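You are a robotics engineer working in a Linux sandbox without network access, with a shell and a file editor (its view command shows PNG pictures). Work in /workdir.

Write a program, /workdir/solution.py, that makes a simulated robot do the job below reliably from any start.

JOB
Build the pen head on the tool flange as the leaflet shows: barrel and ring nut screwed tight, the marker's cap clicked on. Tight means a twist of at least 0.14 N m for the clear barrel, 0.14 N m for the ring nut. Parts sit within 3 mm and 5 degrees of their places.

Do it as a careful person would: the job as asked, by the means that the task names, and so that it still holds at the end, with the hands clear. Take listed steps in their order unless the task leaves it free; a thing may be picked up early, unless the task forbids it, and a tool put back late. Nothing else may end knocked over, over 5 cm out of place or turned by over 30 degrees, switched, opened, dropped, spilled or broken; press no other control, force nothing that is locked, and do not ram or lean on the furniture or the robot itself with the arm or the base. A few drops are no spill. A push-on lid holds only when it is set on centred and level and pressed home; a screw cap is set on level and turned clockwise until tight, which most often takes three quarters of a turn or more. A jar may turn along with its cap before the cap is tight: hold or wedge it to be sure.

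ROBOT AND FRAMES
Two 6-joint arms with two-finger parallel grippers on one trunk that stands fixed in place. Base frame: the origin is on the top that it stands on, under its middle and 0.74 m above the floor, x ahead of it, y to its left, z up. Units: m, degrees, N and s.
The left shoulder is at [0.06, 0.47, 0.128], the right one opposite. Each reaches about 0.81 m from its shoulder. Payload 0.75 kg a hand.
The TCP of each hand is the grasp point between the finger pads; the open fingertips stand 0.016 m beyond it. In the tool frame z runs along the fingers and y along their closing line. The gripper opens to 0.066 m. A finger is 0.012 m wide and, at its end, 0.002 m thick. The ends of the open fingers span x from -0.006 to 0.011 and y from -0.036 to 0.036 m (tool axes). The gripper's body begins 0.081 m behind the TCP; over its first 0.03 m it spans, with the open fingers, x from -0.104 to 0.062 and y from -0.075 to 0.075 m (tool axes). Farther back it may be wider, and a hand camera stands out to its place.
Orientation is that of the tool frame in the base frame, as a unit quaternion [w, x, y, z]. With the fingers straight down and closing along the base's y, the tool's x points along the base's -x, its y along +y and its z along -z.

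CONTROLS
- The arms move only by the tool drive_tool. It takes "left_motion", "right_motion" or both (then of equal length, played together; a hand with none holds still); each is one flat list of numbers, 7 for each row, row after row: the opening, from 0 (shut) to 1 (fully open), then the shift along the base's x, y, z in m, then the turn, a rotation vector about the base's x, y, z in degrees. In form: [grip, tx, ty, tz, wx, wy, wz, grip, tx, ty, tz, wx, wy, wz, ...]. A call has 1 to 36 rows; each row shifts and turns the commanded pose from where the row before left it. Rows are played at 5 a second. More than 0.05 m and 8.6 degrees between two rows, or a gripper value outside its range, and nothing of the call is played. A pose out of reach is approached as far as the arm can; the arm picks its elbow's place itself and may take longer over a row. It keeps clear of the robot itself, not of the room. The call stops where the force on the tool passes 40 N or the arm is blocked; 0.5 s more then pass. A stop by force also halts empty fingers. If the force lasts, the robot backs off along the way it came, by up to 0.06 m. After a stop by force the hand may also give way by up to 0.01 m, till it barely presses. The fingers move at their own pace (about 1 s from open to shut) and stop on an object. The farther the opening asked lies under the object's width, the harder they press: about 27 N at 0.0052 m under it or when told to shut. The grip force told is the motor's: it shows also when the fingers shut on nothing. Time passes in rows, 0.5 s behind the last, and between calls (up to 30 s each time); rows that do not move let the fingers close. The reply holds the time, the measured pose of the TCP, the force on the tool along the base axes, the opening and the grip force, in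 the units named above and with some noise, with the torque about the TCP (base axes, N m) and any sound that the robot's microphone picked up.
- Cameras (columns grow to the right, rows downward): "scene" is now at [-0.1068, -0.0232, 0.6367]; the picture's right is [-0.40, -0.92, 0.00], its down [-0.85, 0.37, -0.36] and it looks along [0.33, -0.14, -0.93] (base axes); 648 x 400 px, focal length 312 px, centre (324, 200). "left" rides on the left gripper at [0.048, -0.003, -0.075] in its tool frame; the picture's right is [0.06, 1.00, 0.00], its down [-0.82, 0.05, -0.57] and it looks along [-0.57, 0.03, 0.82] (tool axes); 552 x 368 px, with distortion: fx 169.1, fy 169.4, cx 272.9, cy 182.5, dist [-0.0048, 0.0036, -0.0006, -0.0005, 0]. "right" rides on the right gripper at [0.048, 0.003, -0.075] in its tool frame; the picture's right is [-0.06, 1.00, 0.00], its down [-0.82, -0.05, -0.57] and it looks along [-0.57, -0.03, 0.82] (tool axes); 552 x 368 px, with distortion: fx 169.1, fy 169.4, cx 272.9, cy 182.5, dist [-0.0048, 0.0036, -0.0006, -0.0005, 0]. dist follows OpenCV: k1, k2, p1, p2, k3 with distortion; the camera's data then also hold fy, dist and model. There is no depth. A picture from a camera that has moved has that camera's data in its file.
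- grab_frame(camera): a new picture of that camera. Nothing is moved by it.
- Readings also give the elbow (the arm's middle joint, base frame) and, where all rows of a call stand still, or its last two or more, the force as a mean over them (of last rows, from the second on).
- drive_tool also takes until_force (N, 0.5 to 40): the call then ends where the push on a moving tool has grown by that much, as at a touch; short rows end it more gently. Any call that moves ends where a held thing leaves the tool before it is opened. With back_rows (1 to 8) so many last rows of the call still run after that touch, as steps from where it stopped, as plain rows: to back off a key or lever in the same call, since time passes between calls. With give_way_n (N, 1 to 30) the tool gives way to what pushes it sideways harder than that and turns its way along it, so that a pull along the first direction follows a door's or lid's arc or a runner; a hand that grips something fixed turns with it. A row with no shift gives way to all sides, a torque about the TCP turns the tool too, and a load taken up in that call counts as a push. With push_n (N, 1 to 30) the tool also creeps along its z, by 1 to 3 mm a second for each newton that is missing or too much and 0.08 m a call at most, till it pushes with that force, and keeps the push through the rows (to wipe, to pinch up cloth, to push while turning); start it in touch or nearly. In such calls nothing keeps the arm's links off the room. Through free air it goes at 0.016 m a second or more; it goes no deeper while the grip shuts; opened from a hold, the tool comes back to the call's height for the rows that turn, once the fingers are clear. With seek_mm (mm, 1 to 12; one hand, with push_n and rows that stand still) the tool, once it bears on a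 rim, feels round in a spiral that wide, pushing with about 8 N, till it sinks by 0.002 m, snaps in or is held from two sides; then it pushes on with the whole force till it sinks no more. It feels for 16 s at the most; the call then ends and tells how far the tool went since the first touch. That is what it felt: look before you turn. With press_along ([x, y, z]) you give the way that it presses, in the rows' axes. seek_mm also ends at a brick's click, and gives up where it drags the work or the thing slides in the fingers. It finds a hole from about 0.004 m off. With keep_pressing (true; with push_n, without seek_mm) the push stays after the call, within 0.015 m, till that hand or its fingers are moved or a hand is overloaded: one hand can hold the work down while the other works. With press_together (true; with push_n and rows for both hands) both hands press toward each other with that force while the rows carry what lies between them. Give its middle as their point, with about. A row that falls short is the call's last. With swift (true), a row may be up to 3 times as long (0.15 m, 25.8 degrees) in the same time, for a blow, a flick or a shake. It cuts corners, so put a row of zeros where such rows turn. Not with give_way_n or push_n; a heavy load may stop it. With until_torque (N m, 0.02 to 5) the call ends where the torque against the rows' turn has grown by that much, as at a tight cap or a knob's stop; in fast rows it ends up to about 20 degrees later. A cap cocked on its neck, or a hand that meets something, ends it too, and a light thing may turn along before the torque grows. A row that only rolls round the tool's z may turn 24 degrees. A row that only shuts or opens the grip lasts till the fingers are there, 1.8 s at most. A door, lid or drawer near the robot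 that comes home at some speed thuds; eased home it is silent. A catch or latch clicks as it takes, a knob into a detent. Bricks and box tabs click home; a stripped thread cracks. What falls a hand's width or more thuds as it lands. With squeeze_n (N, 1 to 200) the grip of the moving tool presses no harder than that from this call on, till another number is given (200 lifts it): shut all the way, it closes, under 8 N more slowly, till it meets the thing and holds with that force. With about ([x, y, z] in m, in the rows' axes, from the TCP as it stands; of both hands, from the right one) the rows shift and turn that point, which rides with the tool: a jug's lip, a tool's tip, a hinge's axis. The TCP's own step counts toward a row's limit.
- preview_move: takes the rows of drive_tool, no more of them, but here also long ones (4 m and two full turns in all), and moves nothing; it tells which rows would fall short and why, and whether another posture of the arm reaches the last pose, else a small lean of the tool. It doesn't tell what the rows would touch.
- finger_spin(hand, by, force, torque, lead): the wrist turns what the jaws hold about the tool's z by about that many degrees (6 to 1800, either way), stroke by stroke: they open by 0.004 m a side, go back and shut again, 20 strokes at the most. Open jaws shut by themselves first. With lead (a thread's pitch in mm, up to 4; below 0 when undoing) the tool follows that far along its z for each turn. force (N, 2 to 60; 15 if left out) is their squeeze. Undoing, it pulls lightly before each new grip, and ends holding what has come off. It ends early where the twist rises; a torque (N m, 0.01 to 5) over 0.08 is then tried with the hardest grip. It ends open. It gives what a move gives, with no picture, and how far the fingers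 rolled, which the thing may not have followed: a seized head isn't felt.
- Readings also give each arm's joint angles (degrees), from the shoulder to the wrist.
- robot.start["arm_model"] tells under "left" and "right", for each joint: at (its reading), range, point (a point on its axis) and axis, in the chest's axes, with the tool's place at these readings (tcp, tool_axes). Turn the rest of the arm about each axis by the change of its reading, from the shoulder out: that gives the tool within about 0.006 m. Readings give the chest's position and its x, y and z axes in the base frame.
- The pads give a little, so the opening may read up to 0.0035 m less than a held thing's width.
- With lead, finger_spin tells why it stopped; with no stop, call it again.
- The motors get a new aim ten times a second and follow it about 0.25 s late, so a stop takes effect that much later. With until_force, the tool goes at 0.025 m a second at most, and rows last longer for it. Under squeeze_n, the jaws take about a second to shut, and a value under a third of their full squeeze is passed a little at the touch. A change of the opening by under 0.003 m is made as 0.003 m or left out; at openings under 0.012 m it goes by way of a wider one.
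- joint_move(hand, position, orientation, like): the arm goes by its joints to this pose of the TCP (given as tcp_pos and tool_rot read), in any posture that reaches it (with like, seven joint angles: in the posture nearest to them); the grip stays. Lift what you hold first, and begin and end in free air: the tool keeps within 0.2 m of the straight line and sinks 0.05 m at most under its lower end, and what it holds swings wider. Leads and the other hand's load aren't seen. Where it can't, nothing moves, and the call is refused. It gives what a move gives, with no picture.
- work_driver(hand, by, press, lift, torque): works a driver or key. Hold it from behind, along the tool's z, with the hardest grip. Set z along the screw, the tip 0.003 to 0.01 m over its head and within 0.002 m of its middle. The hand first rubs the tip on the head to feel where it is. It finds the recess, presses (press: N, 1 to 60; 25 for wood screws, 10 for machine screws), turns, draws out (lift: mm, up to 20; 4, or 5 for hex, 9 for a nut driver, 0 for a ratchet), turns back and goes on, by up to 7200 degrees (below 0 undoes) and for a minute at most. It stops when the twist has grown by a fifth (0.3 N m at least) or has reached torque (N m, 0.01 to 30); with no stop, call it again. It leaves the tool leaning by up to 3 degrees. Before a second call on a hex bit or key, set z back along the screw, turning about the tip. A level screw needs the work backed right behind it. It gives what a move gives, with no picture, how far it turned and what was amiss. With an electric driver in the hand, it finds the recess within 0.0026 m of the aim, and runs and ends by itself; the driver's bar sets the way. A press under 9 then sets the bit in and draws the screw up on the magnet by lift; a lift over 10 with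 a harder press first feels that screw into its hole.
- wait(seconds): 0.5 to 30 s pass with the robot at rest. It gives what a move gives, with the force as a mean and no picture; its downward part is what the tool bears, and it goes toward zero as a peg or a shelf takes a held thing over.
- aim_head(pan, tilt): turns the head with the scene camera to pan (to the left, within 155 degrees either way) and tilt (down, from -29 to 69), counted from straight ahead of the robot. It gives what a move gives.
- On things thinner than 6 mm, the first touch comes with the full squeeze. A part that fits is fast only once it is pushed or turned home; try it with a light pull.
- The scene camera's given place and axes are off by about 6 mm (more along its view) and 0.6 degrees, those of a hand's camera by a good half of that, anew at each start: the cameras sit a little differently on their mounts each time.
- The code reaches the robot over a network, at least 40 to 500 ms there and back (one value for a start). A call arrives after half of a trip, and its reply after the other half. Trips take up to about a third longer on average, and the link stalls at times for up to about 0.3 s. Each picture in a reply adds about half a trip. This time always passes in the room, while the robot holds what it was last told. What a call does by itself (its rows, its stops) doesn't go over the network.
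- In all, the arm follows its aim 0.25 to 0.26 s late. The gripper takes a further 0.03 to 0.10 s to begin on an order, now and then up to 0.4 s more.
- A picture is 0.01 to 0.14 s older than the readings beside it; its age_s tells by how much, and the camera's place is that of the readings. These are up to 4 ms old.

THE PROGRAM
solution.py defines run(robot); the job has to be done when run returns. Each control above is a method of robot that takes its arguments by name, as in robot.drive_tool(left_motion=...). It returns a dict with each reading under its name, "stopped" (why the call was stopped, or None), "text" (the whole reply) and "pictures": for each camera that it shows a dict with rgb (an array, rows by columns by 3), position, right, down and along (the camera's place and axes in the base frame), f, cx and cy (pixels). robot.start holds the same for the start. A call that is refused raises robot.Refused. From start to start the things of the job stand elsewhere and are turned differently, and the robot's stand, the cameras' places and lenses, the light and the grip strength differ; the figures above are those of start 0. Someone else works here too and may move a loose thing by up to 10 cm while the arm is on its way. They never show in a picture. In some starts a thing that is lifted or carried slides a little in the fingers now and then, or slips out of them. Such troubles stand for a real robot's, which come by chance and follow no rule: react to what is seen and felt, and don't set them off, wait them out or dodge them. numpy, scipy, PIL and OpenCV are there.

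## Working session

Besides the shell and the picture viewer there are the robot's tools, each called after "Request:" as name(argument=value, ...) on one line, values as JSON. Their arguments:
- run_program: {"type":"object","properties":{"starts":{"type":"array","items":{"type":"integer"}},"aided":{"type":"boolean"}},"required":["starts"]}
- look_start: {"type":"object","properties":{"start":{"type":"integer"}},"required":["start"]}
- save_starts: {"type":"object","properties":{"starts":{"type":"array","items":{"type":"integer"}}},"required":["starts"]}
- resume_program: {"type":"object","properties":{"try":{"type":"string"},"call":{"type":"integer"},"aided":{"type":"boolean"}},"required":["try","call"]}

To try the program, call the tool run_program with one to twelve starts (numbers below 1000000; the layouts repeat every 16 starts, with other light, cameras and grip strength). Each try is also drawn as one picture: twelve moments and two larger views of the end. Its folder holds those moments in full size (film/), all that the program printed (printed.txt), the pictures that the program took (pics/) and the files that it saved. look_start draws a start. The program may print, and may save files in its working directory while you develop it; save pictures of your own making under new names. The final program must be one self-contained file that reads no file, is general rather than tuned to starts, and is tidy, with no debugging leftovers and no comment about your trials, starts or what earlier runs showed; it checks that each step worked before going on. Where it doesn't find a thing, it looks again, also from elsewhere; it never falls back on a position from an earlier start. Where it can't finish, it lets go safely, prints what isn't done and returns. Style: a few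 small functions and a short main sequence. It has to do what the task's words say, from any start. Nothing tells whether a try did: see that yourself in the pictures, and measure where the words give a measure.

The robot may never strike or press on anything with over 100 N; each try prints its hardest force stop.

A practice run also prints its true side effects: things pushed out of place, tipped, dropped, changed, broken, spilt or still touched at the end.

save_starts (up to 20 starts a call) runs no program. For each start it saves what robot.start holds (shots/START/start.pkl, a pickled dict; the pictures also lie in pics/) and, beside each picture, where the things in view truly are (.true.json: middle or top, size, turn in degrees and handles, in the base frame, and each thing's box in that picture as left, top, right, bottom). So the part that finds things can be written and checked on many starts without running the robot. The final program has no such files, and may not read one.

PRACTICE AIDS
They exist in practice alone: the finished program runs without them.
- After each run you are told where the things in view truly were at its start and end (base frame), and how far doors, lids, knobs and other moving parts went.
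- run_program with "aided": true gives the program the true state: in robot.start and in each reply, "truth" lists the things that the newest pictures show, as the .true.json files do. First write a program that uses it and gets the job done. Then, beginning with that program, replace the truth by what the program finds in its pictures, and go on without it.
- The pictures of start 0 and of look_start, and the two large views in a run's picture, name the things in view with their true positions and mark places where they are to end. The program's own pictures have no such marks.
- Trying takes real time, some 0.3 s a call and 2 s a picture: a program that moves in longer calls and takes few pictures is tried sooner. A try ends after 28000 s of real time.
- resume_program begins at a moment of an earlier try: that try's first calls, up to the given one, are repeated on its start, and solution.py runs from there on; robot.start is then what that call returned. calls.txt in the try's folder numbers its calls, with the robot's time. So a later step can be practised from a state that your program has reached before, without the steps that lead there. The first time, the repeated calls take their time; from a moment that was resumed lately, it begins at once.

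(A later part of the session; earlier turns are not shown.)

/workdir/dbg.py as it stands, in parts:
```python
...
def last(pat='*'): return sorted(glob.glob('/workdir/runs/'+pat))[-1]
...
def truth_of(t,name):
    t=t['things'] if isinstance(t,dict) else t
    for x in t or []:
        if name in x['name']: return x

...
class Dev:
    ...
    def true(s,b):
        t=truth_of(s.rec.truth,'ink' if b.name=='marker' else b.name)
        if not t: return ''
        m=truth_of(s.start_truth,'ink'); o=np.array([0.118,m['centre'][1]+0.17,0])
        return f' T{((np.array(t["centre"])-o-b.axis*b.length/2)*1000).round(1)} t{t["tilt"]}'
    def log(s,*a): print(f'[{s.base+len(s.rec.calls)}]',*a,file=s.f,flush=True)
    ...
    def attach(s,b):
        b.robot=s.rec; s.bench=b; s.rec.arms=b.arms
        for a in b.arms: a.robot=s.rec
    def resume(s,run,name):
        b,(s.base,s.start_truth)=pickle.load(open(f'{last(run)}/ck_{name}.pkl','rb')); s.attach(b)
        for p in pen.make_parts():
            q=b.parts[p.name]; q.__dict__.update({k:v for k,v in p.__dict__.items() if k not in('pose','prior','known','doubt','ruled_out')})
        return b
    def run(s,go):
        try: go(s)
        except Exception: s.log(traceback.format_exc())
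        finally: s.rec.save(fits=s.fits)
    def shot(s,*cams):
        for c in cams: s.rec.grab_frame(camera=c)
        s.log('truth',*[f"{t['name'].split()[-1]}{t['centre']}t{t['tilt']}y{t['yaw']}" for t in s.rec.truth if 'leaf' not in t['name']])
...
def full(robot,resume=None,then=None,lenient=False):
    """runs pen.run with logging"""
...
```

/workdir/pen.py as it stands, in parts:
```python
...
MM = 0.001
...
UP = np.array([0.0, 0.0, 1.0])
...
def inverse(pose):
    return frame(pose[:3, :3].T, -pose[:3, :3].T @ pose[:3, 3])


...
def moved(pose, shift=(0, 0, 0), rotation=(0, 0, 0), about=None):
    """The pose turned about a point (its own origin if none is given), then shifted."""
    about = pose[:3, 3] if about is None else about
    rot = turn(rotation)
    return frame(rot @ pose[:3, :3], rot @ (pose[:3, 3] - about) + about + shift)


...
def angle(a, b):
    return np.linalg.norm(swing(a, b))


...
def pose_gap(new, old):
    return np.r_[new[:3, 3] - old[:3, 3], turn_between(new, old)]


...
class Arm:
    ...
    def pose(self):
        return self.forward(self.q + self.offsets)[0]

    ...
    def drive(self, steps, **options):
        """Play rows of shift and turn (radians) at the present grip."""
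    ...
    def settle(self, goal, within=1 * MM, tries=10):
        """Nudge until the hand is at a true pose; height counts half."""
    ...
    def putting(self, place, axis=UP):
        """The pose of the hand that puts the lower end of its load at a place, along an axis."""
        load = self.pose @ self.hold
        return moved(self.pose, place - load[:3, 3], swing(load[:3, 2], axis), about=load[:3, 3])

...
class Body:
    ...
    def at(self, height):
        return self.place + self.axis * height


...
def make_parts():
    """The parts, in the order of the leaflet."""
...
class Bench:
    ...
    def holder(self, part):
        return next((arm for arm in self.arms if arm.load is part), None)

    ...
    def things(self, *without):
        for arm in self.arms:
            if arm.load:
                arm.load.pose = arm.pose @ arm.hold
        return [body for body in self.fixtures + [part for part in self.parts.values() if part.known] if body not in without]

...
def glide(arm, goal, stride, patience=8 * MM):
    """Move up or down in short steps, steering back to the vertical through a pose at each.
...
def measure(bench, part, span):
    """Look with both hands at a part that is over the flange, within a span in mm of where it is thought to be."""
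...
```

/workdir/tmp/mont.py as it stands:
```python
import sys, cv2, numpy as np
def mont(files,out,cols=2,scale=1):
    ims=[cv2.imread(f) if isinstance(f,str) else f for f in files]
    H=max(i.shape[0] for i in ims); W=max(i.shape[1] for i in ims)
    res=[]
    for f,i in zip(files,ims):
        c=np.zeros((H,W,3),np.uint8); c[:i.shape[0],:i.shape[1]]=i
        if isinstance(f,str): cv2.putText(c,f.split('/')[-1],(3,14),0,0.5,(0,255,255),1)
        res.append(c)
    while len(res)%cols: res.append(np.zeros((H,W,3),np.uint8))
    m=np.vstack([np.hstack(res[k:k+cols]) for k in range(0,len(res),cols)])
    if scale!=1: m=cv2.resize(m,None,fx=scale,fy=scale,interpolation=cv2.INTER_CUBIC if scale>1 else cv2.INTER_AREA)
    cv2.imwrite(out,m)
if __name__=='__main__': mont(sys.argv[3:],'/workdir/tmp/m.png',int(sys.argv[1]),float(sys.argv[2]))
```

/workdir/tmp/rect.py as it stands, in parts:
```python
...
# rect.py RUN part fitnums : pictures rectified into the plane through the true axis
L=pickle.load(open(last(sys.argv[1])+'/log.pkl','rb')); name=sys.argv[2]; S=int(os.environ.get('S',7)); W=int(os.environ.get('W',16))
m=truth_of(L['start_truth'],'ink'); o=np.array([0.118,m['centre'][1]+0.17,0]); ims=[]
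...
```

View /workdir/tmp/m.png

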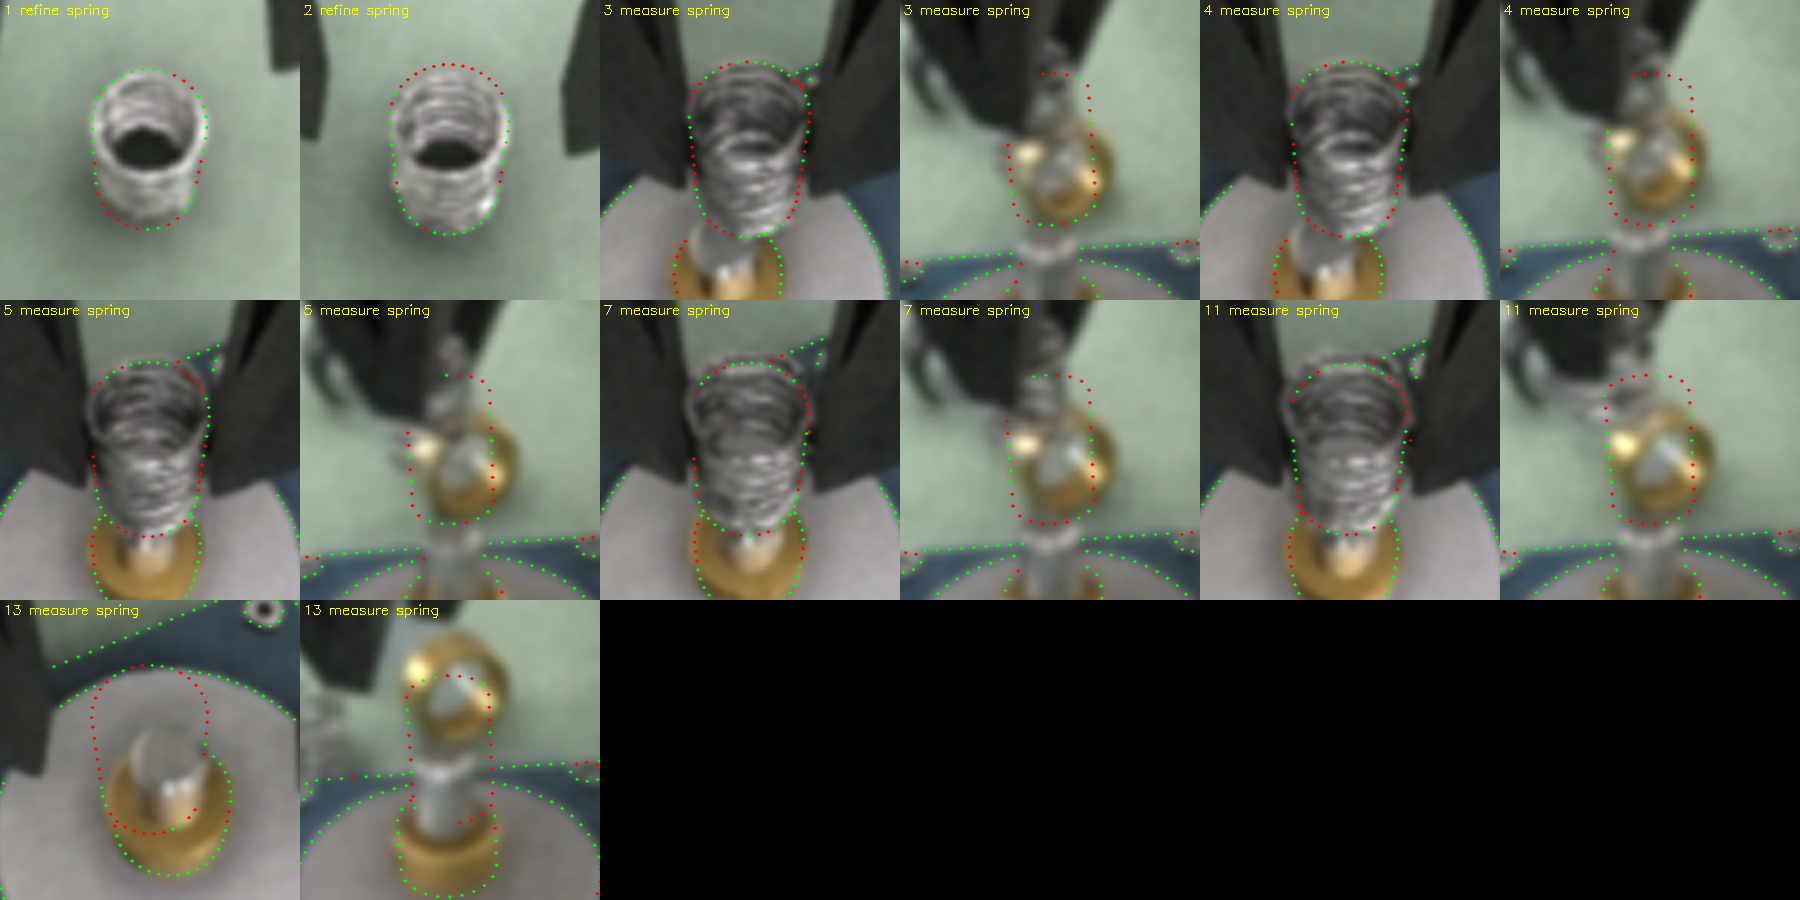

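```bash
cd /workdir; for s in 0 1 3 4 5 6 7 8 9 10; do echo "=== $s"; grep -E "fit[0-9]+ spring|is_seated" runs/020_start$s/out.txt | cut -c1-120 | awk '/is_seated/{printf "%s ", $3; next} {print}' | grep -E "flange|True|False" | awk 'NR%2==0 || /True|False/'; done
```

```text
=== 0
[61]   fit4 spring s0.66 [-1.4 -1.6 70. ] ax[-3.5  1.5] T[-2.3 -1.3 70. ] t1 flange s0.91
[74]   fit6 spring s0.53 [-0.3  0.1 55.3] ax[ 3.5 -1.6] T[-0.7  0.3 57. ] t0 flange s0.91
[91]   fit8 spring s0.51 [-2.2  3.5 29.8] ax[ 4.4 -6.5] T[-1.9  0.4 32.1] t0 flange s0.89
False True True True True True True 
=== 1
[57]   fit4 spring s0.65 [ 1.7  1.4 69. ] ax[-2.6 -1.2] T[ 1.5  3.2 69. ] t0 flange s0.93
[61]   fit6 spring s0.59 [-1.4 -1.2 56.8] ax[2.5 3.3] T[-1.5  0.3 57. ] t1 flange s0.94
[70]   fit8 spring s0.50 [-0.1  0.6 55.2] ax[4.  3.7] T[-0.8  1.2 57.1] t0 flange s0.93
[79]   fit10 spring s0.59 [-1.3 -1.6 56.3] ax[3.3 3.4] T[-1.7 -0.7 58. ] t0 flange s0.92
[93]   fit12 spring s0.44 [ 0.4 -0.7 54.4] ax[0.9 2.3] T[-0.2  0.5 57. ] t4 flange s0.91
[112]   fit14 spring s0.47 [-3.2 -3.4 29.1] ax[5.4 1.7] T[-2.1  0.7 32.1] t0 flange s0.90
False True True True 
=== 3
[60]   fit4 spring s0.46 [-0.3 -3.8 71.2] ax[0.3 2.8] T[-1.1 -5.6 71. ] t0 flange s0.87
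[72]   fit6 spring s0.43 [-0.6 -0.5 52.7] ax[ 4.  -1.5] T[-1.8 -0.7 57. ] t1 flange s0.88
[88]   fit8 spring s0.51 [-1.9  2.1 57.9] ax[ 5.8 -5.8] T[-3.2  0.2 61.1] t1 flange s0.88
[93]   fit10 spring s0.39 [-0.8  2.2 56.5] ax[ 1.6 -3.6] T[-2.3 -0.3 59. ] t8 flange s0.87
[103]   fit12 spring s0.47 [-0.3  1.2 55.4] ax[ 1.2 -3.7] T[-1.3 -1.2 58. ] t8 flange s0.87
[122]   fit14 spring s0.52 [ 2.1  0.9 58.6] ax[ 1.7 -4.1] T[ 0.6 -1.1 59. ] t2 flange s0.87
[131]   fit16 spring s0.57 [ 0.3  1.2 55. ] ax[ 3.7 -4.6] T[-0.8 -1.  56.1] t3 flange s0.87
[138]   fit18 spring s0.51 [ 2.   0.9 55.3] ax[ 1.5 -3.4] T[ 0.7 -1.3 56. ] t9 flange s0.85
[156]   fit20 spring s0.57 [-2.1  0.2 55.8] ax[ 0.  -1.1] T[-3.  -1.8 57. ] t7 flange s0.84
[172]   fit22 spring s0.42 [-1.6  3.8 57.2] ax[ 4.5 -5.7] T[-2.   1.2 59.1] t4 flange s0.84
[182]   fit24 spring s0.37 [-0.1  0.  55.8] ax[2.3 2.2] T[-0.5 -1.5 57. ] t11 flange s0.78
[192]   fit26 spring s0.38 [-1.   2.8 54.9] ax[3.3 0. ] T[-1.7  1.  56. ] t11 flange s0.77
[205]   fit28 spring s0.40 [-1.   0.7 56.2] ax[ 3.6 -4.5] T[-2.8 -1.1 57.1] t6 flange s0.80
[211]   fit30 spring s0.30 [ 3.3 -2.3 53.7] ax[-2.2 -1.2] T[-0.5 -2.7 56. ] t6 flange s0.81
[221]   fit32 spring s0.38 [ 2.6 -5.9 54.2] ax[1.2 4.7] T[-3.3 -5.  59. ] t7 flange s0.80
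[234]   fit34 spring s0.42 [-8.9  9.7 56.4] ax[ 4.8 -4.3] T[-10.    7.9  57.1] t5 flange s0.77
[244]   fit36 spring s0.34 [-1.4  1.4 54.4] ax[ 1.8 -2.6] T[-3.4 -0.5 55. ] t7 flange s0.79
[253]   fit38 spring s0.38 [-0.7  1.5 55.7] ax[ 2.5 -4.3] T[-1.5 -1.1 56. ] t7 flange s0.82
[271]   fit40 spring s0.35 [ 1.6 -1.7 56. ] ax[ 0.4 -2.1] T[-1.1 -3.6 57. ] t7 flange s0.81
[276]   fit42 spring s0.34 [-1.1  1.1 55.7] ax[ 2.7 -3.4] T[-2.6 -0.3 57. ] t7 flange s0.78
[294]   fit44 spring s0.37 [ 4.2  0.3 55.7] ax[-2.8 -0.6] T[ 0.6 -0.9 58. ] t5 flange s0.81
[304]   fit46 spring s0.38 [-1.3  3.6 55. ] ax[ 3.5 -3.9] T[-2.7  0.8 58. ] t5 flange s0.80
[308]   fit48 spring s0.34 [ 3.8 -4.1 56.6] ax[0.2 1.7] T[-0.  -4.4 59. ] t6 flange s0.81
[326]   fit50 spring s0.39 [-2.3 -0.9 32. ] ax[ 5.5 -0. ] T[-2.2 -1.  32.1] t0 flange s0.80
True True True True True True True 
=== 4
[60]   fit4 spring s0.60 [ 1.8  1.9 71. ] ax[-0.9  1.8] T[ 1.2  1.6 71. ] t0 flange s0.98
[72]   fit6 spring s0.63 [-0.1 -2.1 54.2] ax[1.3 1.7] T[-0.3 -2.4 55. ] t0 flange s0.96
[82]   fit8 spring s0.63 [-2.  -0.2 57.3] ax[1.2 1.8] T[-2.2 -0.4 57. ] t0 flange s0.95
[92]   fit10 spring s0.54 [ 1.  -0.1 55.1] ax[2.1 2.8] T[ 0.6  0.4 56. ] t0 flange s0.95
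[108]   fit12 spring s0.66 [-1.4 -3.5 29.6] ax[3.  4.9] T[-1.6 -0.  32.1] t0 flange s0.94
False True True True True True True 
=== 5
[58]   fit4 spring s0.59 [-0.1 -3.7 72.1] ax[-1.3  3.3] T[-1.7 -4.7 72. ] t1 flange s0.87
[70]   fit6 spring s0.63 [-1.4  1.5 54.3] ax[ 1.7 -2. ] T[-2.4 -0.6 54. ] t0 flange s0.87
[73]   fit8 spring s0.67 [-0.8  1.3 54.9] ax[ 3.9 -4.3] T[-1.8 -0.1 56.1] t1 flange s0.89
[89]   fit10 spring s0.65 [-1.7  1.5 56.7] ax[ 3.5 -5. ] T[-2.7  0.  57.1] t0 flange s0.88
[93]   fit12 spring s0.58 [ 0.3  0.4 55.5] ax[ 2.  -1.9] T[-0.4 -1.6 56. ] t6 flange s0.87
[110]   fit14 spring s0.47 [-3.4  4.  29.8] ax[ 0.7 -4.3] T[-1.2 -0.1 32. ] t0 flange s0.87
False True True True True True True 
=== 6
[55]   fit4 spring s0.55 [-3.5 -0.1 66.2] ax[ 2.5 -3.8] T[-4.5 -1.2 67. ] t1 flange s0.87
[60]   fit6 spring s0.55 [-0.8  0.7 55.6] ax[ 4.5 -2.8] T[-1.9 -0.4 57.1] t0 flange s0.87
[76]   fit8 spring s0.58 [-3.4  3.1 29.2] ax[-1.4  0.3] T[-0.7 -1.1 32. ] t0 flange s0.87
False True True True True True True 
=== 7
[57]   fit4 spring s0.61 [ 1.1  3.5 72.3] ax[-0.5  0.5] T[ 0.1  3.9 73. ] t1 flange s0.94
[69]   fit6 spring s0.60 [-1.9 -0.6 55.7] ax[5.  3.3] T[-2.  -0.7 56.1] t0 flange s0.93
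[77]   fit8 spring s0.56 [-0.8 -1.4 55.9] ax[5.5 3.8] T[-1.2 -0.8 56.1] t0 flange s0.94
[93]   fit10 spring s0.43 [-3.4 -3.  28.5] ax[2.3 1.5] T[-1.5  0.7 32. ] t0 flange s0.91
False True True True True True True 
=== 8
[65]   fit5 spring s0.68 [ 2.7  4.4 71.8] ax[-0.1 -1.6] T[ 2.   4.3 72. ] t0 flange s0.95
[76]   fit7 spring s0.67 [-1.3 -0.1 55.5] ax[3.7 1.3] T[-1.8 -0.3 56. ] t1 flange s0.92
[91]   fit9 spring s0.55 [-2.  -3.8 30.3] ax[7.8 6.7] T[-1.6 -1.4 32.2] t0 flange s0.91
True True True True True True True 
=== 9
[57]   fit4 spring s0.45 [-1.9 -2.4 68.2] ax[-1.7  1.9] T[-2.6 -2.4 69. ] t0 flange s0.90
[64]   fit6 spring s0.54 [-1.3  0.6 54.9] ax[ 5.8 -4.4] T[-2.2 -0.1 57.1] t0 flange s0.89
[82]   fit8 spring s0.55 [-2.3  3.8 29.2] ax[ 4.3 -4.5] T[-0.9  0.9 32.1] t0 flange s0.89
False True True True True 
=== 10
[59]   fit4 spring s0.43 [ 2.6 -5.3 56.9] ax[ 1.4 -1.9] T[-2.3 -3.6 66. ] t1 flange s0.89
[64]   fit6 spring s0.44 [ 0.7  0.7 54.2] ax[ 2.9 -3.1] T[-3.6  1.6 64. ] t1 flange s0.89
[85]   fit8 spring s0.48 [ 0.9  0.1 53.3] ax[ 4.1 -4.1] T[-4.9  1.9 66.1] t2 flange s0.89
[90]   fit10 spring s0.49 [ 1.1 -0.1 53.1] ax[ 1.3 -2.9] T[-4.3  2.6 68. ] t2 flange s0.89
[97]   fit12 spring s0.51 [ 0.9 -0.4 52.2] ax[ 3.8 -4.3] T[-6.8  2.9 70.1] t2 flange s0.90
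[113]   fit14 spring s0.34 [ 1.   2.7 35.9] ax[ 1.6 -0.7] T[-34.3  74.1   0. ] t180 flange s0.91
False False True False True True False 
```

```bash
cd /workdir; grep -v -E "settle|twist" runs/020_start1/out.txt | cut -c1-150 | sed -n '/pre_marker/,$p' | grep -v "flange s.*XX" | awk '!/fit[0-9]*[02468] marker/' | head -120
```

```text
[307] MARK pre_marker
[307] locate  marker
[308]     find nut [  62.9 -346.5    0.1] ax[0. 0.] T[  63.  -343.    -0.1] t0
[308]     find bush [-113.1 -142.5    0.1] ax[0. 0.] T[-113.  -141.    -0.1] t0
[308] pick  marker
[311]   fit41 marker s0.77 [  26.5 -172.     4. ] ax[0. 0.] T[  29. -170.    4.] t0
[326]     glide True n11 gap[0.1 0.6 0.6] f[0.2, 0.8, 2.8]
[327]     close_on right w0.0118 F33.0
[331]     glide True n4 gap[-0.1  0.5  1.1] f[-0.8, -0.1, -3.1] foot 48.5
[331] set_in  right
[338]   fit43 marker s0.57 [  0.5  -0.2 134. ] ax[-0.2  0.2] T[  0.2   0.7 135. ] t1 flange s0.99
[338] pass_gate  right  
[340]     glide True n2 gap[1.4 0.8 1.1] f[0.7, 2.2, -1.4] foot 125.9
[349]   fit45 marker s0.55 [ -0.4   0.4 125.5] ax[ 0.1 -0.1] T[ -0.1   1.1 127. ] t0 flange s0.98
[354]     glide True n5 gap[ 0.8  1.3 -0.4] f[0.2, -0.1, -1.8] foot 108.4
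[354] pass_gate  right  
[357]     glide True n3 gap[ 0.2  0.3 -1.1] f[0.4, 6.9, 1.4] foot 86.1
[363]   fit47 marker s0.48 [ 0.3 -0.2 85.4] ax[-0.1  0.2] T[ 1.1  0.8 86. ] t1 flange s0.98
[368]     glide False n5 gap[ -0.5   1.  -21.4] f[-0.3, -5.7, 1.1] foot 79.4
[371]     glide True n3 gap[0.4 0.1 0.2] f[1.8, 8.5, 2.1] foot 84.8
[373]   fit49 marker s0.44 [-0.9 -0.3 85.2] ax[0.2 0. ] T[-0.2  1.  85. ] t1 flange s0.98
[377]   fit51 marker s0.43 [ 0.7  0.1 84.1] ax[-0.1 -0.2] T[ 1.2  1.2 84. ] t1 flange s0.98
[382]     glide False n5 gap[  0.6   1.8 -22.1] f[-0.4, -5.0, 0.8] foot 80.1
[385]     glide False n3 gap[ 0.6 -0.2  4.9] f[0.4, 7.1, 3.8] foot 80.1
[390]   fit53 marker s0.40 [ 1.5  0.6 82.5] ax[ 0. -0.] T[ 1.9  2.  84. ] t1 flange s0.97
[394]     glide False n4 gap[ -0.4  -0.1 -20.4] f[-1.5, -5.3, 2.7] foot 78.4
[396]     glide True n2 gap[ 2.1 -0.6  0.6] f[0.7, -2.9, -2.5] foot 84.4
[406]   fit55 marker s0.45 [-3.2 -1.1 85.6] ax[0.1 0.3] T[-3.1  0.6 85. ] t1 flange s0.97
[410]   fit57 marker s0.42 [-1.4 -0.9 83.9] ax[0.1 0.2] T[-1.1  0.8 85. ] t1 flange s0.98
[415]     glide False n5 gap[  1.7   1.7 -20.1] f[-0.1, -5.3, 6.4] foot 78.1
[418]     glide False n3 gap[ 1.4 -0.   6.7] f[-0.3, 4.3, 7.8] foot 78.3
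[425]   fit59 marker s0.41 [ 1.3  2.4 84. ] ax[-0.4 -0.1] T[ 1.4  3.2 86. ] t2 flange s0.98
[435]   fit61 marker s0.43 [ 0.5  1.4 85.4] ax[-0.5 -0.2] T[ 0.6  2.2 87. ] t2 flange s0.98
[441]     glide False n6 gap[  0.5   1.  -20.3] f[-0.4, -5.5, 1.2] foot 78.3
[442]     glide True n1 gap[-1.5 -0.6 -0.8] f[-0.5, -2.0, -0.8] foot 85.8
[452]   fit63 marker s0.43 [ 0.6  0.7 85.7] ax[-0.1 -0.5] T[ 1.1  1.6 87. ] t1 flange s0.98
[455]   fit65 marker s0.47 [ 0.  -1.8 84.1] ax[ 0. -0.] T[-0.1 -1.  85. ] t1 flange s0.98
[460]     glide False n5 gap[  0.4   0.1 -20. ] f[-0.6, -4.8, 5.4] foot 78.0
[460]   TROUBLE in pass_gate : the marker does not go in
[460]   TROUBLE in set_in : the marker does not go in
[460] PRINT marker: the marker does not go in
[460] back_off 
[466]     glide True n4 gap[ 0.6  0.6 -1.1] f[-1.1, -7.3, -2.9] foot 131.6
[467] MARK pre_marker_467
[467] set_in  right
[471]   fit67 marker s0.38 [  0.7   0.3 135.1] ax[ 0.  -0.2] T[  1.    1.2 138. ] t3 flange s0.98
[471] pass_gate  right  
[475]     glide True n4 gap[ 0.5  0.6 -1.3] f[-0.6, -6.2, -2.7] foot 128.3
[484]   fit69 marker s0.55 [  0.1  -0.2 125.8] ax[-0.1  0. ] T[  0.1   1.  127. ] t0 flange s0.97
[488]     glide True n4 gap[0.7 1.3 0.6] f[-1.0, -5.4, -2.4] foot 107.4
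[488] pass_gate  right  
[491]     glide True n3 gap[0.6 0.7 0.5] f[1.5, 9.3, 2.4] foot 84.5
[499]   fit71 marker s0.49 [-1.1  0.8 84.3] ax[0.1 0.1] T[-1.1  1.9 85. ] t0 flange s0.98
[507]   fit73 marker s0.50 [ 0.4  0.4 84.8] ax[-0.1  0. ] T[ 1.1  2.  85. ] t0 flange s0.98
[511]     glide False n4 gap[  0.9   2.9 -21.1] f[-0.6, -5.8, -1.0] foot 79.1
[513]     glide True n2 gap[-0.1  0.1  0.6] f[-0.2, -3.1, -3.1] foot 84.5
[515]   fit75 marker s0.45 [-0.1 -1.2 84.2] ax[0.1 0.7] T[ 0.9  0.2 84. ] t0 flange s0.98
[517]   fit77 marker s0.47 [ 0.  -1.  84.1] ax[0.1 0.7] T[ 0.9  0.2 85. ] t0 flange s0.98
[519]   fit79 marker s0.48 [ 0.1 -0.9 84.3] ax[0.1 0.7] T[ 0.9  0.2 85. ] t0 flange s0.98
[523]     glide False n4 gap[ -0.2   1.1 -22. ] f[-0.8, -3.1, 0.3] foot 80.0
[526]     glide True n3 gap[-0.3 -0.3  0.5] f[1.1, 8.9, 0.1] foot 84.5
[528]   fit81 marker s0.41 [ 2.2 -0.3 83.8] ax[-0.1  0.1] T[ 2.1  0.8 85. ] t1 flange s0.98
[530]   fit83 marker s0.47 [ 2.5  1.3 84.4] ax[-0.5 -0.9] T[ 2.5  2.  85. ] t1 flange s0.98
[532]   fit85 marker s0.47 [ 2.5  1.2 84.4] ax[-0.5 -0.9] T[ 2.5  2.  85. ] t1 flange s0.98
[538]     glide False n6 gap[  0.1   3.2 -21.7] f[-0.6, -3.8, 1.1] foot 79.7
[541]     glide False n3 gap[-1.1 -0.   5.4] f[1.4, 4.9, 8.1] foot 79.6
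[551]   fit87 marker s0.40 [-0.2  1.3 80.5] ax[-0.1 -0. ] T[-0.9  1.  83. ] t2 flange s0.98
[555]   fit89 marker s0.40 [-1.4 -0.2 84.2] ax[ 0. -0.] T[-2.  0. 86.] t1 flange s0.98
[562]   fit91 marker s0.43 [-1.8 -0.1 84.3] ax[0. 0.] T[-2.  1. 86.] t1 flange s0.98
[573]     glide False n11 gap[ 0.  -1.  -2.5] f[-1.5, -6.1, 2.3] foot 60.5
[574] rise  right marker
[579]     glide True n5 gap[-0.1 -0.7  0.7] f[0.0, -8.4, -3.8]
[581]   fit93 marker s0.76 [-0.2  0.4 60.6] ax[ 0. -0.] T[-0.  1. 62.] t0 flange s0.98
[581]     is_seated True
[583] MARK pre_bush
[583] locate  bush
[584]     find nut [  62.9 -346.5    0.1] ax[0. 0.] T[  63.  -343.    -0.1] t0
[584]     find bush [-113.1 -143.5    0.1] ax[0. 0.] T[-113.  -141.    -0.1] t0
[584] pick  bush
[587]   TROUBLE in pick : the bush is not where it was seen
[587] PRINT bush: the bush is not where it was seen
[587] back_off 
[588]     glide True n0 gap[0. 0. 0.] f[0.3, 0.3, -1.2]
[600]     glide True n11 gap[ 0.1 -1.   0.9] f[-0.3, -0.1, -2.2]
[601] MARK pre_bush_601
[601] locate  bush
[602]     find nut [  62.9 -346.5    0.1] ax[0. 0.] T[  63.  -343.    -0.1] t0
[602]     find bush [  51.8 -247.3   14.5] ax[ 28.6 -49.6] T[-182. -176.    8.] t0
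[602] pick  bush
[605]   fit95 bush s0.26 [ -26.2 -183.    14.9] ax[-57.2   1.7] T[-170.  -183.2    8.3] t0
[611]   TROUBLE in pick : the bush is not where it was seen
[611] PRINT bush: the bush is not where it was seen
[611] back_off 
[612]     glide True n0 gap[0. 0. 0.] f[0.0, -0.3, 0.5]
[626]     glide True n13 gap[ 0.3 -1.2 -0.9] f[0.5, 1.1, 1.6]
[627] MARK pre_bush_627
[627] locate  bush
[628]     find nut [  62.9 -346.5    0.1] ax[0. 0.] T[  63.  -343.    -0.1] t0
[628]     find bush [  51.8 -247.3   14.5] ax[ 28.6 -49.6] T[-182. -176.    8.] t0
[628] pick  bush
[631]   TROUBLE in pick : the bush is not where it was seen
[631] PRINT bush: the bush is not where it was seen
[631] back_off 
[632]     glide True n0 gap[0. 0. 0.] f[-0.4, 0.2, -0.1]
[643]     glide True n10 gap[-0.1 -0.2 -0.1] f[-0.4, -0.6, -2.3]
[644] MARK pre_bush_644
[644] locate  bush
[645]     find nut [  62.9 -346.5    0.1] ax[0. 0.] T[  63.  -343.    -0.1] t0
[645]     find bush NOT FOUND
[647]     find bush NOT FOUND
[649]     find bush NOT FOUND
[651]     find bush [ 151.4 -172.1   14.4] ax[-43.9 -36.8] T[-171.8 -177.8    8. ] t0
[651] pick  bush
[654]   TROUBLE in pick : the bush is not where it was seen
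[654] PRINT bush: the bush is not where it was seen
[654] back_off 
[655]     glide True n0 gap[0.  0.  0.1] f[-0.3, 3.0, -1.8]
[666]     glide True n10 gap[-0.   0.4  0.4] f[0.2, -0.4, -2.5]
[668] MARK pre_bush_668
[668] locate  bush
```

```bash
cd /workdir; cat runs/020_start9/out.txt | cut -c1-150 | sed -n '/pre_nut/,$p' | head -40
```

```text
[452] MARK pre_nut
[452] locate  nut
[453]     find nut [  -8.3 -332.2    0.1] ax[0. 0.] T[ -10.  -328.    -0.1] t0
[453] pick  nut
[456]   fit59 nut s0.55 [  -9.5 -329.3   -0.7] ax[-0. -0.] T[ -10. -328.   -0.] t0
[467]     settle False n10 gap[ -9.3   0.9 -54.5] 1.2
[468]   fit60 nut s0.60 [  -9.7 -329.2   -1.2] ax[-0. -0.] T[ -10. -328.   -0.] t0
[478]     settle False n10 gap[ -9.1   1.  -56.7] 1.2
[481]     glide False n3 gap[ -7.5   3.6 -77.2] f[0.4, -0.3, -2.4]
[481]   TROUBLE in pick : the fingers were stopped above the nut
[481] PRINT nut: the fingers were stopped above the nut
[481] back_off 
[482]     glide True n0 gap[0. 0. 0.] f[-0.2, -1.3, -0.1]
[491]     glide True n8 gap[ 0.7  0.7 -1.3] f[-0.9, -0.8, -1.6]
[492] MARK pre_nut_492
[492] locate  nut
[493]     find nut [  -8.3 -332.2    0.1] ax[0. 0.] T[ -10.  -328.    -0.1] t0
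[493] pick  nut
[496]   fit61 nut s0.59 [  -9.5 -329.3   -0.8] ax[-0. -0.] T[ -10. -328.   -0.] t0
[507]     settle False n10 gap[ -9.    0.1 -54.1] 1.3
[508]   fit62 nut s0.59 [  -9.5 -329.    -1.5] ax[-0. -0.] T[ -10. -328.   -0.] t0
[518]     settle False n10 gap[ -8.9   0.7 -56.3] 1.3
[521]     glide False n3 gap[ -7.2   3.4 -78.2] f[0.9, -1.8, -3.5]
[521]   TROUBLE in pick : the fingers were stopped above the nut
[521] PRINT nut: the fingers were stopped above the nut
[521] back_off 
[522]     glide True n0 gap[0. 0. 0.] f[-1.5, -0.2, -0.2]
[531]     glide True n8 gap[-0.1  0.2  0.2] f[-1.2, -1.1, -2.5]
[532] MARK pre_nut_532
[532] locate  nut
[533]     find nut [  -8.3 -332.2    0.1] ax[0. 0.] T[ -10.  -328.    -0.1] t0
[533] pick  nut
[536]   fit63 nut s0.56 [  -9.4 -328.9   -0.7] ax[-0. -0.] T[ -10. -328.   -0.] t0
[547]     settle False n10 gap[ -7.1   0.8 -53.8] 1.5
[548]   fit64 nut s0.67 [  -9.3 -329.1   -1.6] ax[-0. -0.] T[ -10. -328.   -0.] t0
[558]     settle False n10 gap[ -7.    0.9 -56.4] 1.5
[561]     glide False n3 gap[ -5.6   3.1 -78.8] f[0.6, -0.1, -1.2]
[561]   TROUBLE in pick : the fingers were stopped above the nut
[561] PRINT nut: the fingers were stopped above the nut
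[561] back_off 
```

```bash
cd /workdir; cat > tmp/pics.py <<'E'
import sys; sys.path.insert(0,'/workdir')
from dbg import *
# pics.py RUN call... : pictures taken at these calls
L=pickle.load(open(last(sys.argv[1])+'/log.pkl','rb'))
ims=[]
for p in L['pics']:
    if str(p['call']) in sys.argv[2:]:
        im=np.ascontiguousarray(p['pic']['rgb'][:,:,::-1]); im=cv2.copyMakeBorder(im,0,400-im.shape[0],0,648-im.shape[1],0); cv2.putText(im,f"{p['call']} {p['cam']}",(3,14),0,0.5,(0,255,255),1); ims.append(im)
mont(ims,'/workdir/tmp/m.png',min(len(ims),int(os.environ.get('C',2))))
E
python tmp/pics.py 020_start1 587 602 647 649; python - <<'E'
import pickle
L=pickle.load(open('/workdir/runs/020_start9/log.pkl','rb'))
for k in (453,454,457,460):
    n,a,r,t=L['calls'][k]; print(n,t,r.get('text','')[:900]); print()
E
```

```text
drive_tool pick clock: 637.0
left_tcp_pos: [0.1573, 0.3244, 0.2852]
left_tool_rot: [-0.014, 0.37, 0.928, -0.037]
left_force: [1.1, -2.1, 2.9]
left_mean force: [0.43, -2.12, 2.26]
left_moment: [0.04, 0.05, 0.03]
left_grip_width: 0.0426
left_gripper_force: 0.1
left_joint angles: [51.1, -34.0, 0.0, 109.7, 4.6, 103.7, 8.7]
left_elbow: [-0.014, 0.5621, 0.41]
right_tcp_pos: [0.1645, -0.3348, 0.2827]
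right_tool_rot: [-0.008, -0.332, 0.943, -0.015]
right_force: [0.2, 1.1, -1.2]
right_mean force: [0.36, 0.42, -1.41]
right_moment: [0.04, -0.01, 0.06]
right_grip_width: 0.0538
right_gripper_force: 0.1
right_joint angles: [53.4, -33.3, 0.0, 109.6, -0.9, 105.4, 14.3]
right_elbow: [-0.008, -0.5621, 0.4121]
right joints allow a turn about the tool's z of: [160.0, -190.0]
chest position: [0.0002, 0.0001, 0.128]
chest axes: [[1.0, 0.0, 0.0], [0.0, 1.0, 0.0], [0.0, 0.0, 1.0]]
head pan, tilt: [-17.7, 68.8]

drive_tool pick clock: 639.4
left_tcp_pos: [0.1572, 0.3246, 0.285]
left_tool_rot: [-0.015, 0.37, 0.928, -0.036]
left_force: [0.0, -1.8, 2.2]
left_moment: [0.02, 0.05, 0.02]
left_grip_width: 0.0426
left_gripper_force: 0.0
left_joint angles: [51.1, -34.1, 0.0, 109.7, 4.6, 103.7, 8.7]
left_elbow: [-0.015, 0.5621, 0.4099]
right_tcp_pos: [0.1252, -0.3626, 0.101]
right_tool_rot: [-0.001, -0.255, 0.967, -0.011]
right_force: [2.2, 1.1, 1.3]
right_moment: [-0.05, 0.02, 0.07]
right_grip_width: 0.0538
right_gripper_force: 0.0
right_joint angles: [60.1, -42.1, 0.0, 149.6, -0.9, 73.6, 30.8]
right_elbow: [-0.0178, -0.6061, 0.3909]
right hand out of reach, approached as far as the arm can: row 8 (row 8: the arm would meet the robot's body; short by 0.028 m and 1.0 degrees)
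right joints allow a turn about the tool's z of: [140.0, -200.0]
chest position: [0.0002, 0.0001, 0.128]
chest axes: [[1.0, 0.0, 0.0], [0.0, 1.0, 0

drive_tool pick clock: 641.7
left_tcp_pos: [0.157, 0.3249, 0.2848]
left_tool_rot: [-0.015, 0.37, 0.928, -0.036]
left_force: [0.8, -1.9, 1.6]
left_moment: [0.04, 0.06, 0.05]
left_grip_width: 0.0426
left_gripper_force: 0.1
left_joint angles: [51.1, -34.1, 0.0, 109.8, 4.6, 103.7, 8.6]
left_elbow: [-0.015, 0.5621, 0.4099]
right_tcp_pos: [0.125, -0.3629, 0.1008]
right_tool_rot: [-0.001, -0.255, 0.967, -0.011]
right_force: [1.8, 0.7, 1.3]
right_moment: [-0.05, -0.02, 0.06]
right_grip_width: 0.0538
right_gripper_force: 0.1
right_joint angles: [60.1, -42.2, 0.0, 149.6, -0.8, 73.6, 30.8]
right_elbow: [-0.018, -0.607, 0.3898]
right hand out of reach, approached as far as the arm can: row 1 (row 1: the arm would meet the robot's body; short by 0.005 m and 0.0 degrees)
right joints allow a turn about the tool's z of: [50.0, -60.0]
chest position: [0.0002, 0.0001, 0.128]
chest axes: [[1.0, 0.0, 0.0], [0.0, 1.0, 0.0]

drive_tool pick clock: 644.1
left_tcp_pos: [0.157, 0.325, 0.2846]
left_tool_rot: [-0.015, 0.37, 0.928, -0.036]
left_force: [0.8, -1.7, 2.0]
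left_moment: [-0.01, 0.07, 0.06]
left_grip_width: 0.0426
left_gripper_force: 0.0
left_joint angles: [51.1, -34.1, 0.0, 109.8, 4.6, 103.7, 8.6]
left_elbow: [-0.015, 0.5621, 0.4099]
right_tcp_pos: [0.1248, -0.3627, 0.1005]
right_tool_rot: [-0.001, -0.255, 0.967, -0.011]
right_force: [1.1, -0.1, 1.4]
right_moment: [-0.1, 0.03, 0.04]
right_grip_width: 0.0538
right_gripper_force: 0.1
right_joint angles: [60.2, -42.2, 0.0, 149.7, -0.8, 73.5, 30.9]
right_elbow: [-0.018, -0.607, 0.3898]
right hand out of reach, approached as far as the arm can: row 1 (row 1: the arm would meet the robot's body; short by 0.005 m and 0.0 degrees)
right joints allow a turn about the tool's z of: [50.0, -60.0]
chest position: [0.0002, 0.0001, 0.128]
chest axes: [[1.0, 0.0, 0.0], [0.0, 1.0, 0.0]
```

View /workdir/tmp/m.png

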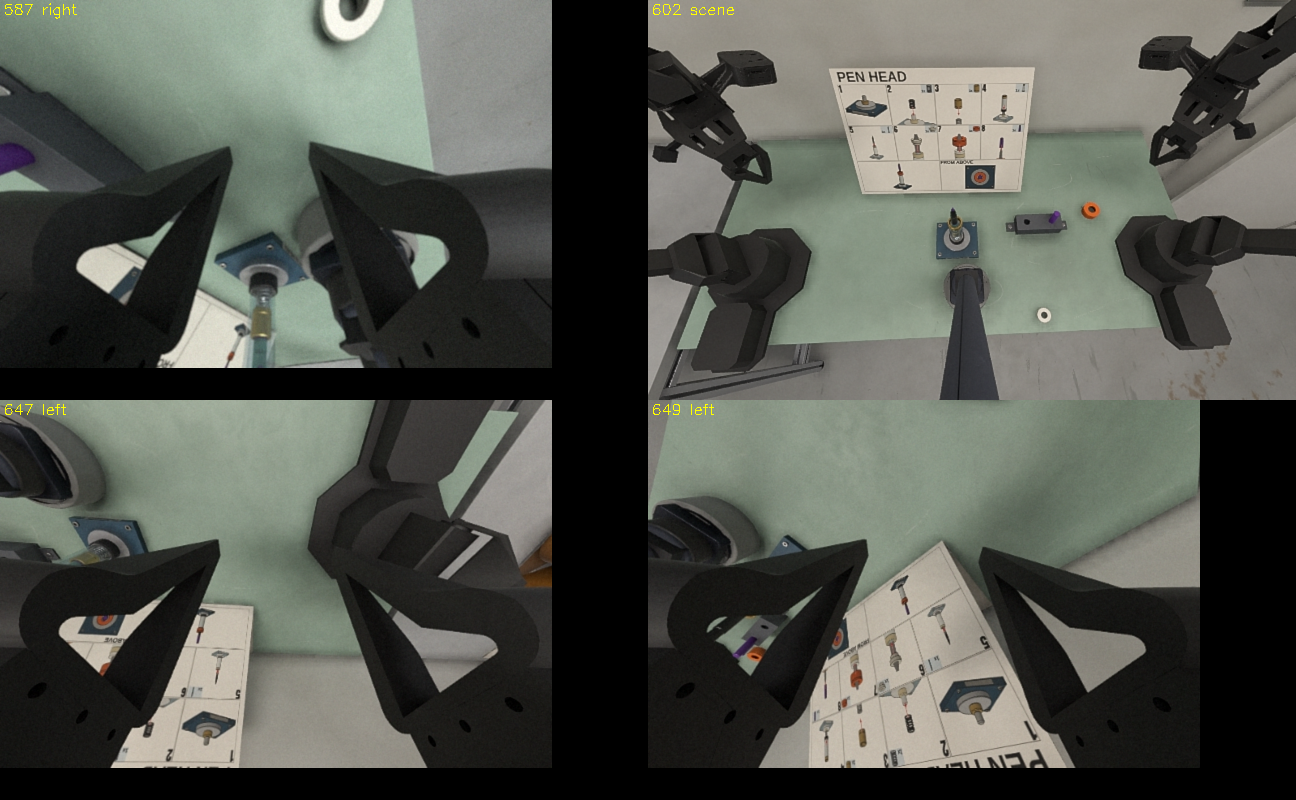

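```bash
cd /workdir
cat > tmp/hm.py <<'E'
import sys; sys.path.insert(0,'/workdir')
from dbg import *
from multiprocessing import Pool
# hm.py RUNGLOB part... : replay measure() and compare with the truth
TN={'marker':'ink','cap':'marker cap'}
def axis_of(L):
    for p in L['pics'][::-1]:
        t=truth_of(p['truth'],'barrel')
        if t and t['tilt']<1 and abs(t['centre'][2]-0.072)<0.001: return np.r_[t['centre'][:2],0]
def renew(b):
    for p in pen.make_parts():
        q=b.parts[p.name]; q.__dict__.update({k:v for k,v in p.__dict__.items() if k not in('pose','prior','known','doubt','ruled_out')})
    b.flange.solids=pen.FLANGE
class Replay:
    def __init__(s,L,k): s.L=L; s.k=k
    def grab_frame(s,camera):
        for p in s.L['pics'][s.k:s.k+2]:
            if p['cam']==camera: return dict(pictures={camera:p['pic']})
def load(L,s):
    b,args=pickle.loads(s['state']); b.robot=Replay(L,s['pic']); renew(b)
    for a in b.arms: a.robot=b.robot
    return b,args
def one(run):
    L=pickle.load(open(run+'/log.pkl','rb')); o=axis_of(L); out=[]; count={}
    if o is None: return out
    for s in L['snaps']:
        if s['fn']!='measure': continue
        b,args=load(L,s); part=args[0]
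        if part.name not in sys.argv[2:]: continue
        held=b.holder(part); count[part.name]=count.get(part.name,0)+1
        if held and count[part.name]>6: continue
        t=truth_of(L['pics'][s['pic']]['truth'],TN.get(part.name,part.name)) or truth_of(L['pics'][s['pic']+1]['truth'],TN.get(part.name,part.name))
        if not t: continue
        true=np.array(t['centre'])-o+b.flange.place
        b.things()
        if held and os.environ.get('FRESH','1')=='1':
            rng=np.random.default_rng(s['fit']); part.pose=moved(part.pose,true-part.at(part.length/2)+rng.normal(0,1*MM,3)); held.hold=inverse(held.pose)@part.pose
        pen.measure(b,*args,**s['kw'])
        side=held.side if held else 0
        out.append((part.name,run[-7:],s['fit'],side,(part.at(part.length/2)-true)*1000,part.support,t['tilt'],np.degrees(angle(part.axis,UP)),(true-b.flange.place)[2]*1000-part.length*500))
    return out
if __name__=='__main__':
    R=[r for o in Pool(2).map(one,sorted(glob.glob('/workdir/runs/'+sys.argv[1]))) for r in o]
    for n in sys.argv[2:]:
        for held in (1,0):
            S=[r for r in R if r[0]==n and (r[3]!=0)==held]
            if not S: continue
            E=np.array([r[4]*[1,r[3] or 1,1] for r in S])
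            print(n,'held' if held else 'seated',len(S),'mean',E.mean(0).round(2),'sd',E.std(0).round(2),'rmsxy %.2f'%np.sqrt((E[:,:2]**2).sum(1).mean()),'support %.2f'%np.mean([r[5] for r in S]))
            for r in S:
                if os.environ.get('V') or np.hypot(*r[4][:2])>1.8 or abs(r[4][2])>3: print('   ',r[1],r[2],int(r[3]),r[4].round(1),'s%.2f t%d/%.0f z%.0f'%r[5:])
E
time python tmp/hm.py '020_*' spring plunger barrel marker bush nut cap
```

```text
spring held 36 mean [-0.07  0.57 -1.39] sd [0.72 0.75 1.88] rmsxy 1.18 support 0.53
    _start1 3 -1 [-0.4 -1.8 -0.9] s0.58 t0/1 z69
    _start1 5 -1 [-1.3 -1.5  0.6] s0.53 t1/0 z57
    start10 3 1 [ 2.6 -1.2 -6.7] s0.42 t1/1 z66
    start10 5 1 [-0.4  0.5 -3.4] s0.39 t1/0 z64
    start10 7 1 [ 0.9  0.6 -4.5] s0.46 t2/0 z66
    start10 9 1 [ 1.  -0.8 -5.9] s0.41 t2/0 z68
    start10 11 1 [ 0.8  0.7 -3.2] s0.43 t2/1 z70
    _start3 5 1 [ 0.4  0.1 -4.4] s0.44 t1/0 z57
    _start3 7 1 [-0.2  0.8 -5. ] s0.47 t1/0 z61
    _start3 11 1 [-0.2  2.2 -2.3] s0.45 t8/0 z58
    _start5 11 1 [-0.3  1.8 -0.4] s0.55 t6/0 z56
spring seated 10 mean [ 1.83 -6.94  1.28] sd [10.98 21.68 11.58] rmsxy 25.34 support 0.49
    _start0 7 0 [-1.3  3.2 -2.4] s0.51 t0/8 z32
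    _start1 13 0 [-1.6 -4.2 -3.2] s0.49 t0/0 z32
    start10 13 0 [ 34.6 -71.3  35.8] s0.26 t180/0 z0
    _start4 11 0 [-0.8 -3.4 -2.4] s0.66 t0/6 z32
    _start5 13 0 [-3.   4.8 -2.4] s0.43 t0/0 z32
    _start6 7 0 [-3.1  3.9 -4.2] s0.51 t0/0 z32
    _start7 9 0 [-2.8 -3.9 -4.3] s0.47 t0/0 z32
    _start9 7 0 [-2.4  2.8 -2.8] s0.55 t0/6 z32
plunger held 24 mean [-0.34  0.42 -0.34] sd [0.45 0.47 0.64] rmsxy 0.85 support 0.65
plunger seated 10 mean [-0.44  0.33  0.03] sd [0.34 0.67 0.17] rmsxy 0.93 support 0.67
barrel held 39 mean [-0.04  0.37 -1.55] sd [0.55 0.48 0.52] rmsxy 0.82 support 0.78
barrel seated 10 mean [-0.06  0.12 -0.29] sd [0.14 0.58 0.32] rmsxy 0.61 support 0.80
marker held 47 mean [-0.93  0.49 -0.58] sd [0.55 0.65 0.99] rmsxy 1.35 support 0.53
    _start0 41 -1 [-1.8  0.6  0. ] s0.62 t0/1 z128
    _start0 47 -1 [-1.8  0.5  1.1] s0.51 t0/0 z83
    _start0 49 -1 [-0.9  0.4 -3.5] s0.46 t1/0 z84
    _start1 47 -1 [-2.2 -1.2  0. ] s0.46 t1/0 z86
    _start1 49 -1 [-1.6 -1.2 -0.4] s0.45 t1/0 z85
    _start1 53 -1 [-1.4 -1.4 -1.6] s0.40 t1/0 z84
    _start7 41 -1 [-1.8 -0.5 -0.4] s0.55 t0/0 z126
    _start8 38 -1 [-0.9 -1.9  0.4] s0.48 t0/0 z86
    _start9 45 -1 [-1.3 -1.5 -0.2] s0.42 t0/0 z85
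marker seated 10 mean [-0.59 -0.37 -1.13] sd [0.38 0.39 0.95] rmsxy 0.88 support 0.72
bush held 27 mean [-0.21  0.42 -1.43] sd [0.63 0.43 0.74] rmsxy 0.90 support 0.81
    _start6 55 -1 [ 0.9  0.2 -4.2] s0.77 t0/0 z201
bush seated 9 mean [-0.19 -0.24 -0.88] sd [0.3  0.27 0.27] rmsxy 0.50 support 0.87
nut held 28 mean [-0.28  0.24 -1.25] sd [0.45 0.47 0.28] rmsxy 0.75 support 0.80
nut seated 8 mean [-0.08 -0.1  -1.22] sd [0.37 0.5  0.33] rmsxy 0.64 support 0.78
cap held 16 mean [-1.79  0.16 -1.52] sd [0.66 0.69 0.56] rmsxy 2.03 support 0.69
    _start0 81 -1 [-2.7  0.7 -1.2] s0.70 t0/0 z205
    _start0 83 -1 [-2.4  0.3 -1.5] s0.72 t0/0 z195
    start10 71 -1 [-2.1  0.2 -1.5] s0.68 t1/1 z203
    _start3 111 -1 [-2.1 -0.8 -1.8] s0.60 t1/0 z203
    _start3 113 -1 [-2.6 -1.1 -1.5] s0.62 t0/0 z196
    _start6 77 -1 [-1.9 -0.9 -0.7] s0.75 t0/0 z207
    _start6 79 -1 [-1.9 -0.4 -1.2] s0.71 t0/0 z196
    _start7 69 -1 [-2.5  0.6 -2.6] s0.67 t0/0 z204
    _start7 71 -1 [-2.2 -0.4 -2.7] s0.66 t0/0 z197
    _start8 72 -1 [-1.5 -1.3 -1. ] s0.70 t1/1 z198
    _start8 74 -1 [-2.  -1.2 -1.6] s0.69 t0/0 z196
cap seated 8 mean [-1.51 -0.13 -1.12] sd [0.59 0.48 0.48] rmsxy 1.70 support 0.79
    _start0 85 0 [-1.9  0.2 -1.1] s0.82 t0/0 z156
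    _start3 115 0 [-2.2  0.2 -1.9] s0.73 t0/0 z156
    _start7 73 0 [-2.5 -0.2 -1.6] s0.78 t0/0 z156
real	1m3.256s
user	1m46.011s
sys	0m1.398s
```

```bash
cd /workdir; python - <<'E'
import re
s=open('dbg.py').read()
s=s.replace("""        b,(s.base,s.start_truth)=pickle.load(open(f'{last(run)}/ck_{name}.pkl','rb')); s.attach(b)
""","""        if isinstance(name,int):
            L=pickle.load(open(last(run)+'/log.pkl','rb')); sn=next(x for x in L['snaps'] if x['call']==name); b=pickle.loads(sn['state'])[0]; s.base=name; s.start_truth=L['start_truth']
        else: b,(s.base,s.start_truth)=pickle.load(open(f'{last(run)}/ck_{name}.pkl','rb'))
        s.attach(b)
""")
s=s.replace("o=np.array([0.118,","o=np.array([0.1173,")
open('dbg.py','w').write(s)
import pickle
import dbg
for r in ('020_start1','020_start3'):
    L=pickle.load(open(f'runs/{r}/log.pkl','rb')); print([(x['fit'],x['call']) for x in L['snaps']][:32])
E
cat > tmp/x_seek.py <<'E'
import sys; sys.path.insert(0,'/workdir')
import dbg, pen
from pen import *
def make(name,gate):
  def then(d,b):
    part=b.parts[name]; arm=b.holder(part); g=b.flange.at(gate*MM)
    for off in ((2.5,0),(0,2.5),(-2.5,0),(0,-2.5),(3,3),(-3,-3)):
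        tgt=g+np.r_[off,0]*MM
        pen.glide(arm,arm.putting(tgt+UP*6*MM),8*MM)
        pen.measure(b,part,3)
        arm.settle(arm.putting(tgt+UP*3*MM),0.8*MM,6)
        p0=arm.pose; c0=arm.reply['clock']
        r=arm.drive(np.zeros((3,6)),push_n=5,seek_mm=5,press_along=[0,0,-1])
        d.log('SEEK',off,'dt',round(r['clock']-c0,1),'moved',(pose_gap(arm.pose,p0)[:3]*1000).round(1),'foot',((arm.pose@arm.hold)[:3,3]-b.flange.place).round(4)*1000,r[arm.name+'_force'],r['stopped'],[l for l in r['text'].split('\n') if not l.startswith(('left_','right_','chest','head','clock')) and 'joints allow' not in l])
        d.shot(arm.twin.name)
  return then
E
cat > solution.py <<'E'
import sys; sys.path[:0]=['/workdir','/workdir/tmp']
import dbg, x_seek
def run(robot): dbg.full(robot,resume=('020_start1',361),then=x_seek.make('marker',80))
E
```

```text
[(1, 37), (2, 40), (3, 55), (5, 59), (7, 68), (9, 77), (11, 91), (13, 110), (15, 117), (16, 120), (17, 138), (19, 147), (21, 159), (23, 169), (24, 172), (25, 192), (27, 195), (29, 210), (31, 214), (33, 216), (35, 218), (37, 230), (39, 303), (41, 310), (42, 314), (43, 336), (45, 347), (47, 361), (49, 371), (51, 375), (53, 388), (55, 404)]
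[(1, 36), (2, 39), (3, 58), (5, 70), (7, 86), (9, 91), (11, 101), (13, 120), (15, 129), (17, 136), (19, 154), (21, 170), (23, 180), (25, 190), (27, 203), (29, 209), (31, 219), (33, 232), (35, 242), (37, 251), (39, 269), (41, 274), (43, 292), (45, 302), (47, 306), (49, 324), (51, 331), (52, 335), (53, 349), (55, 357), (57, 368), (59, 375)]
```

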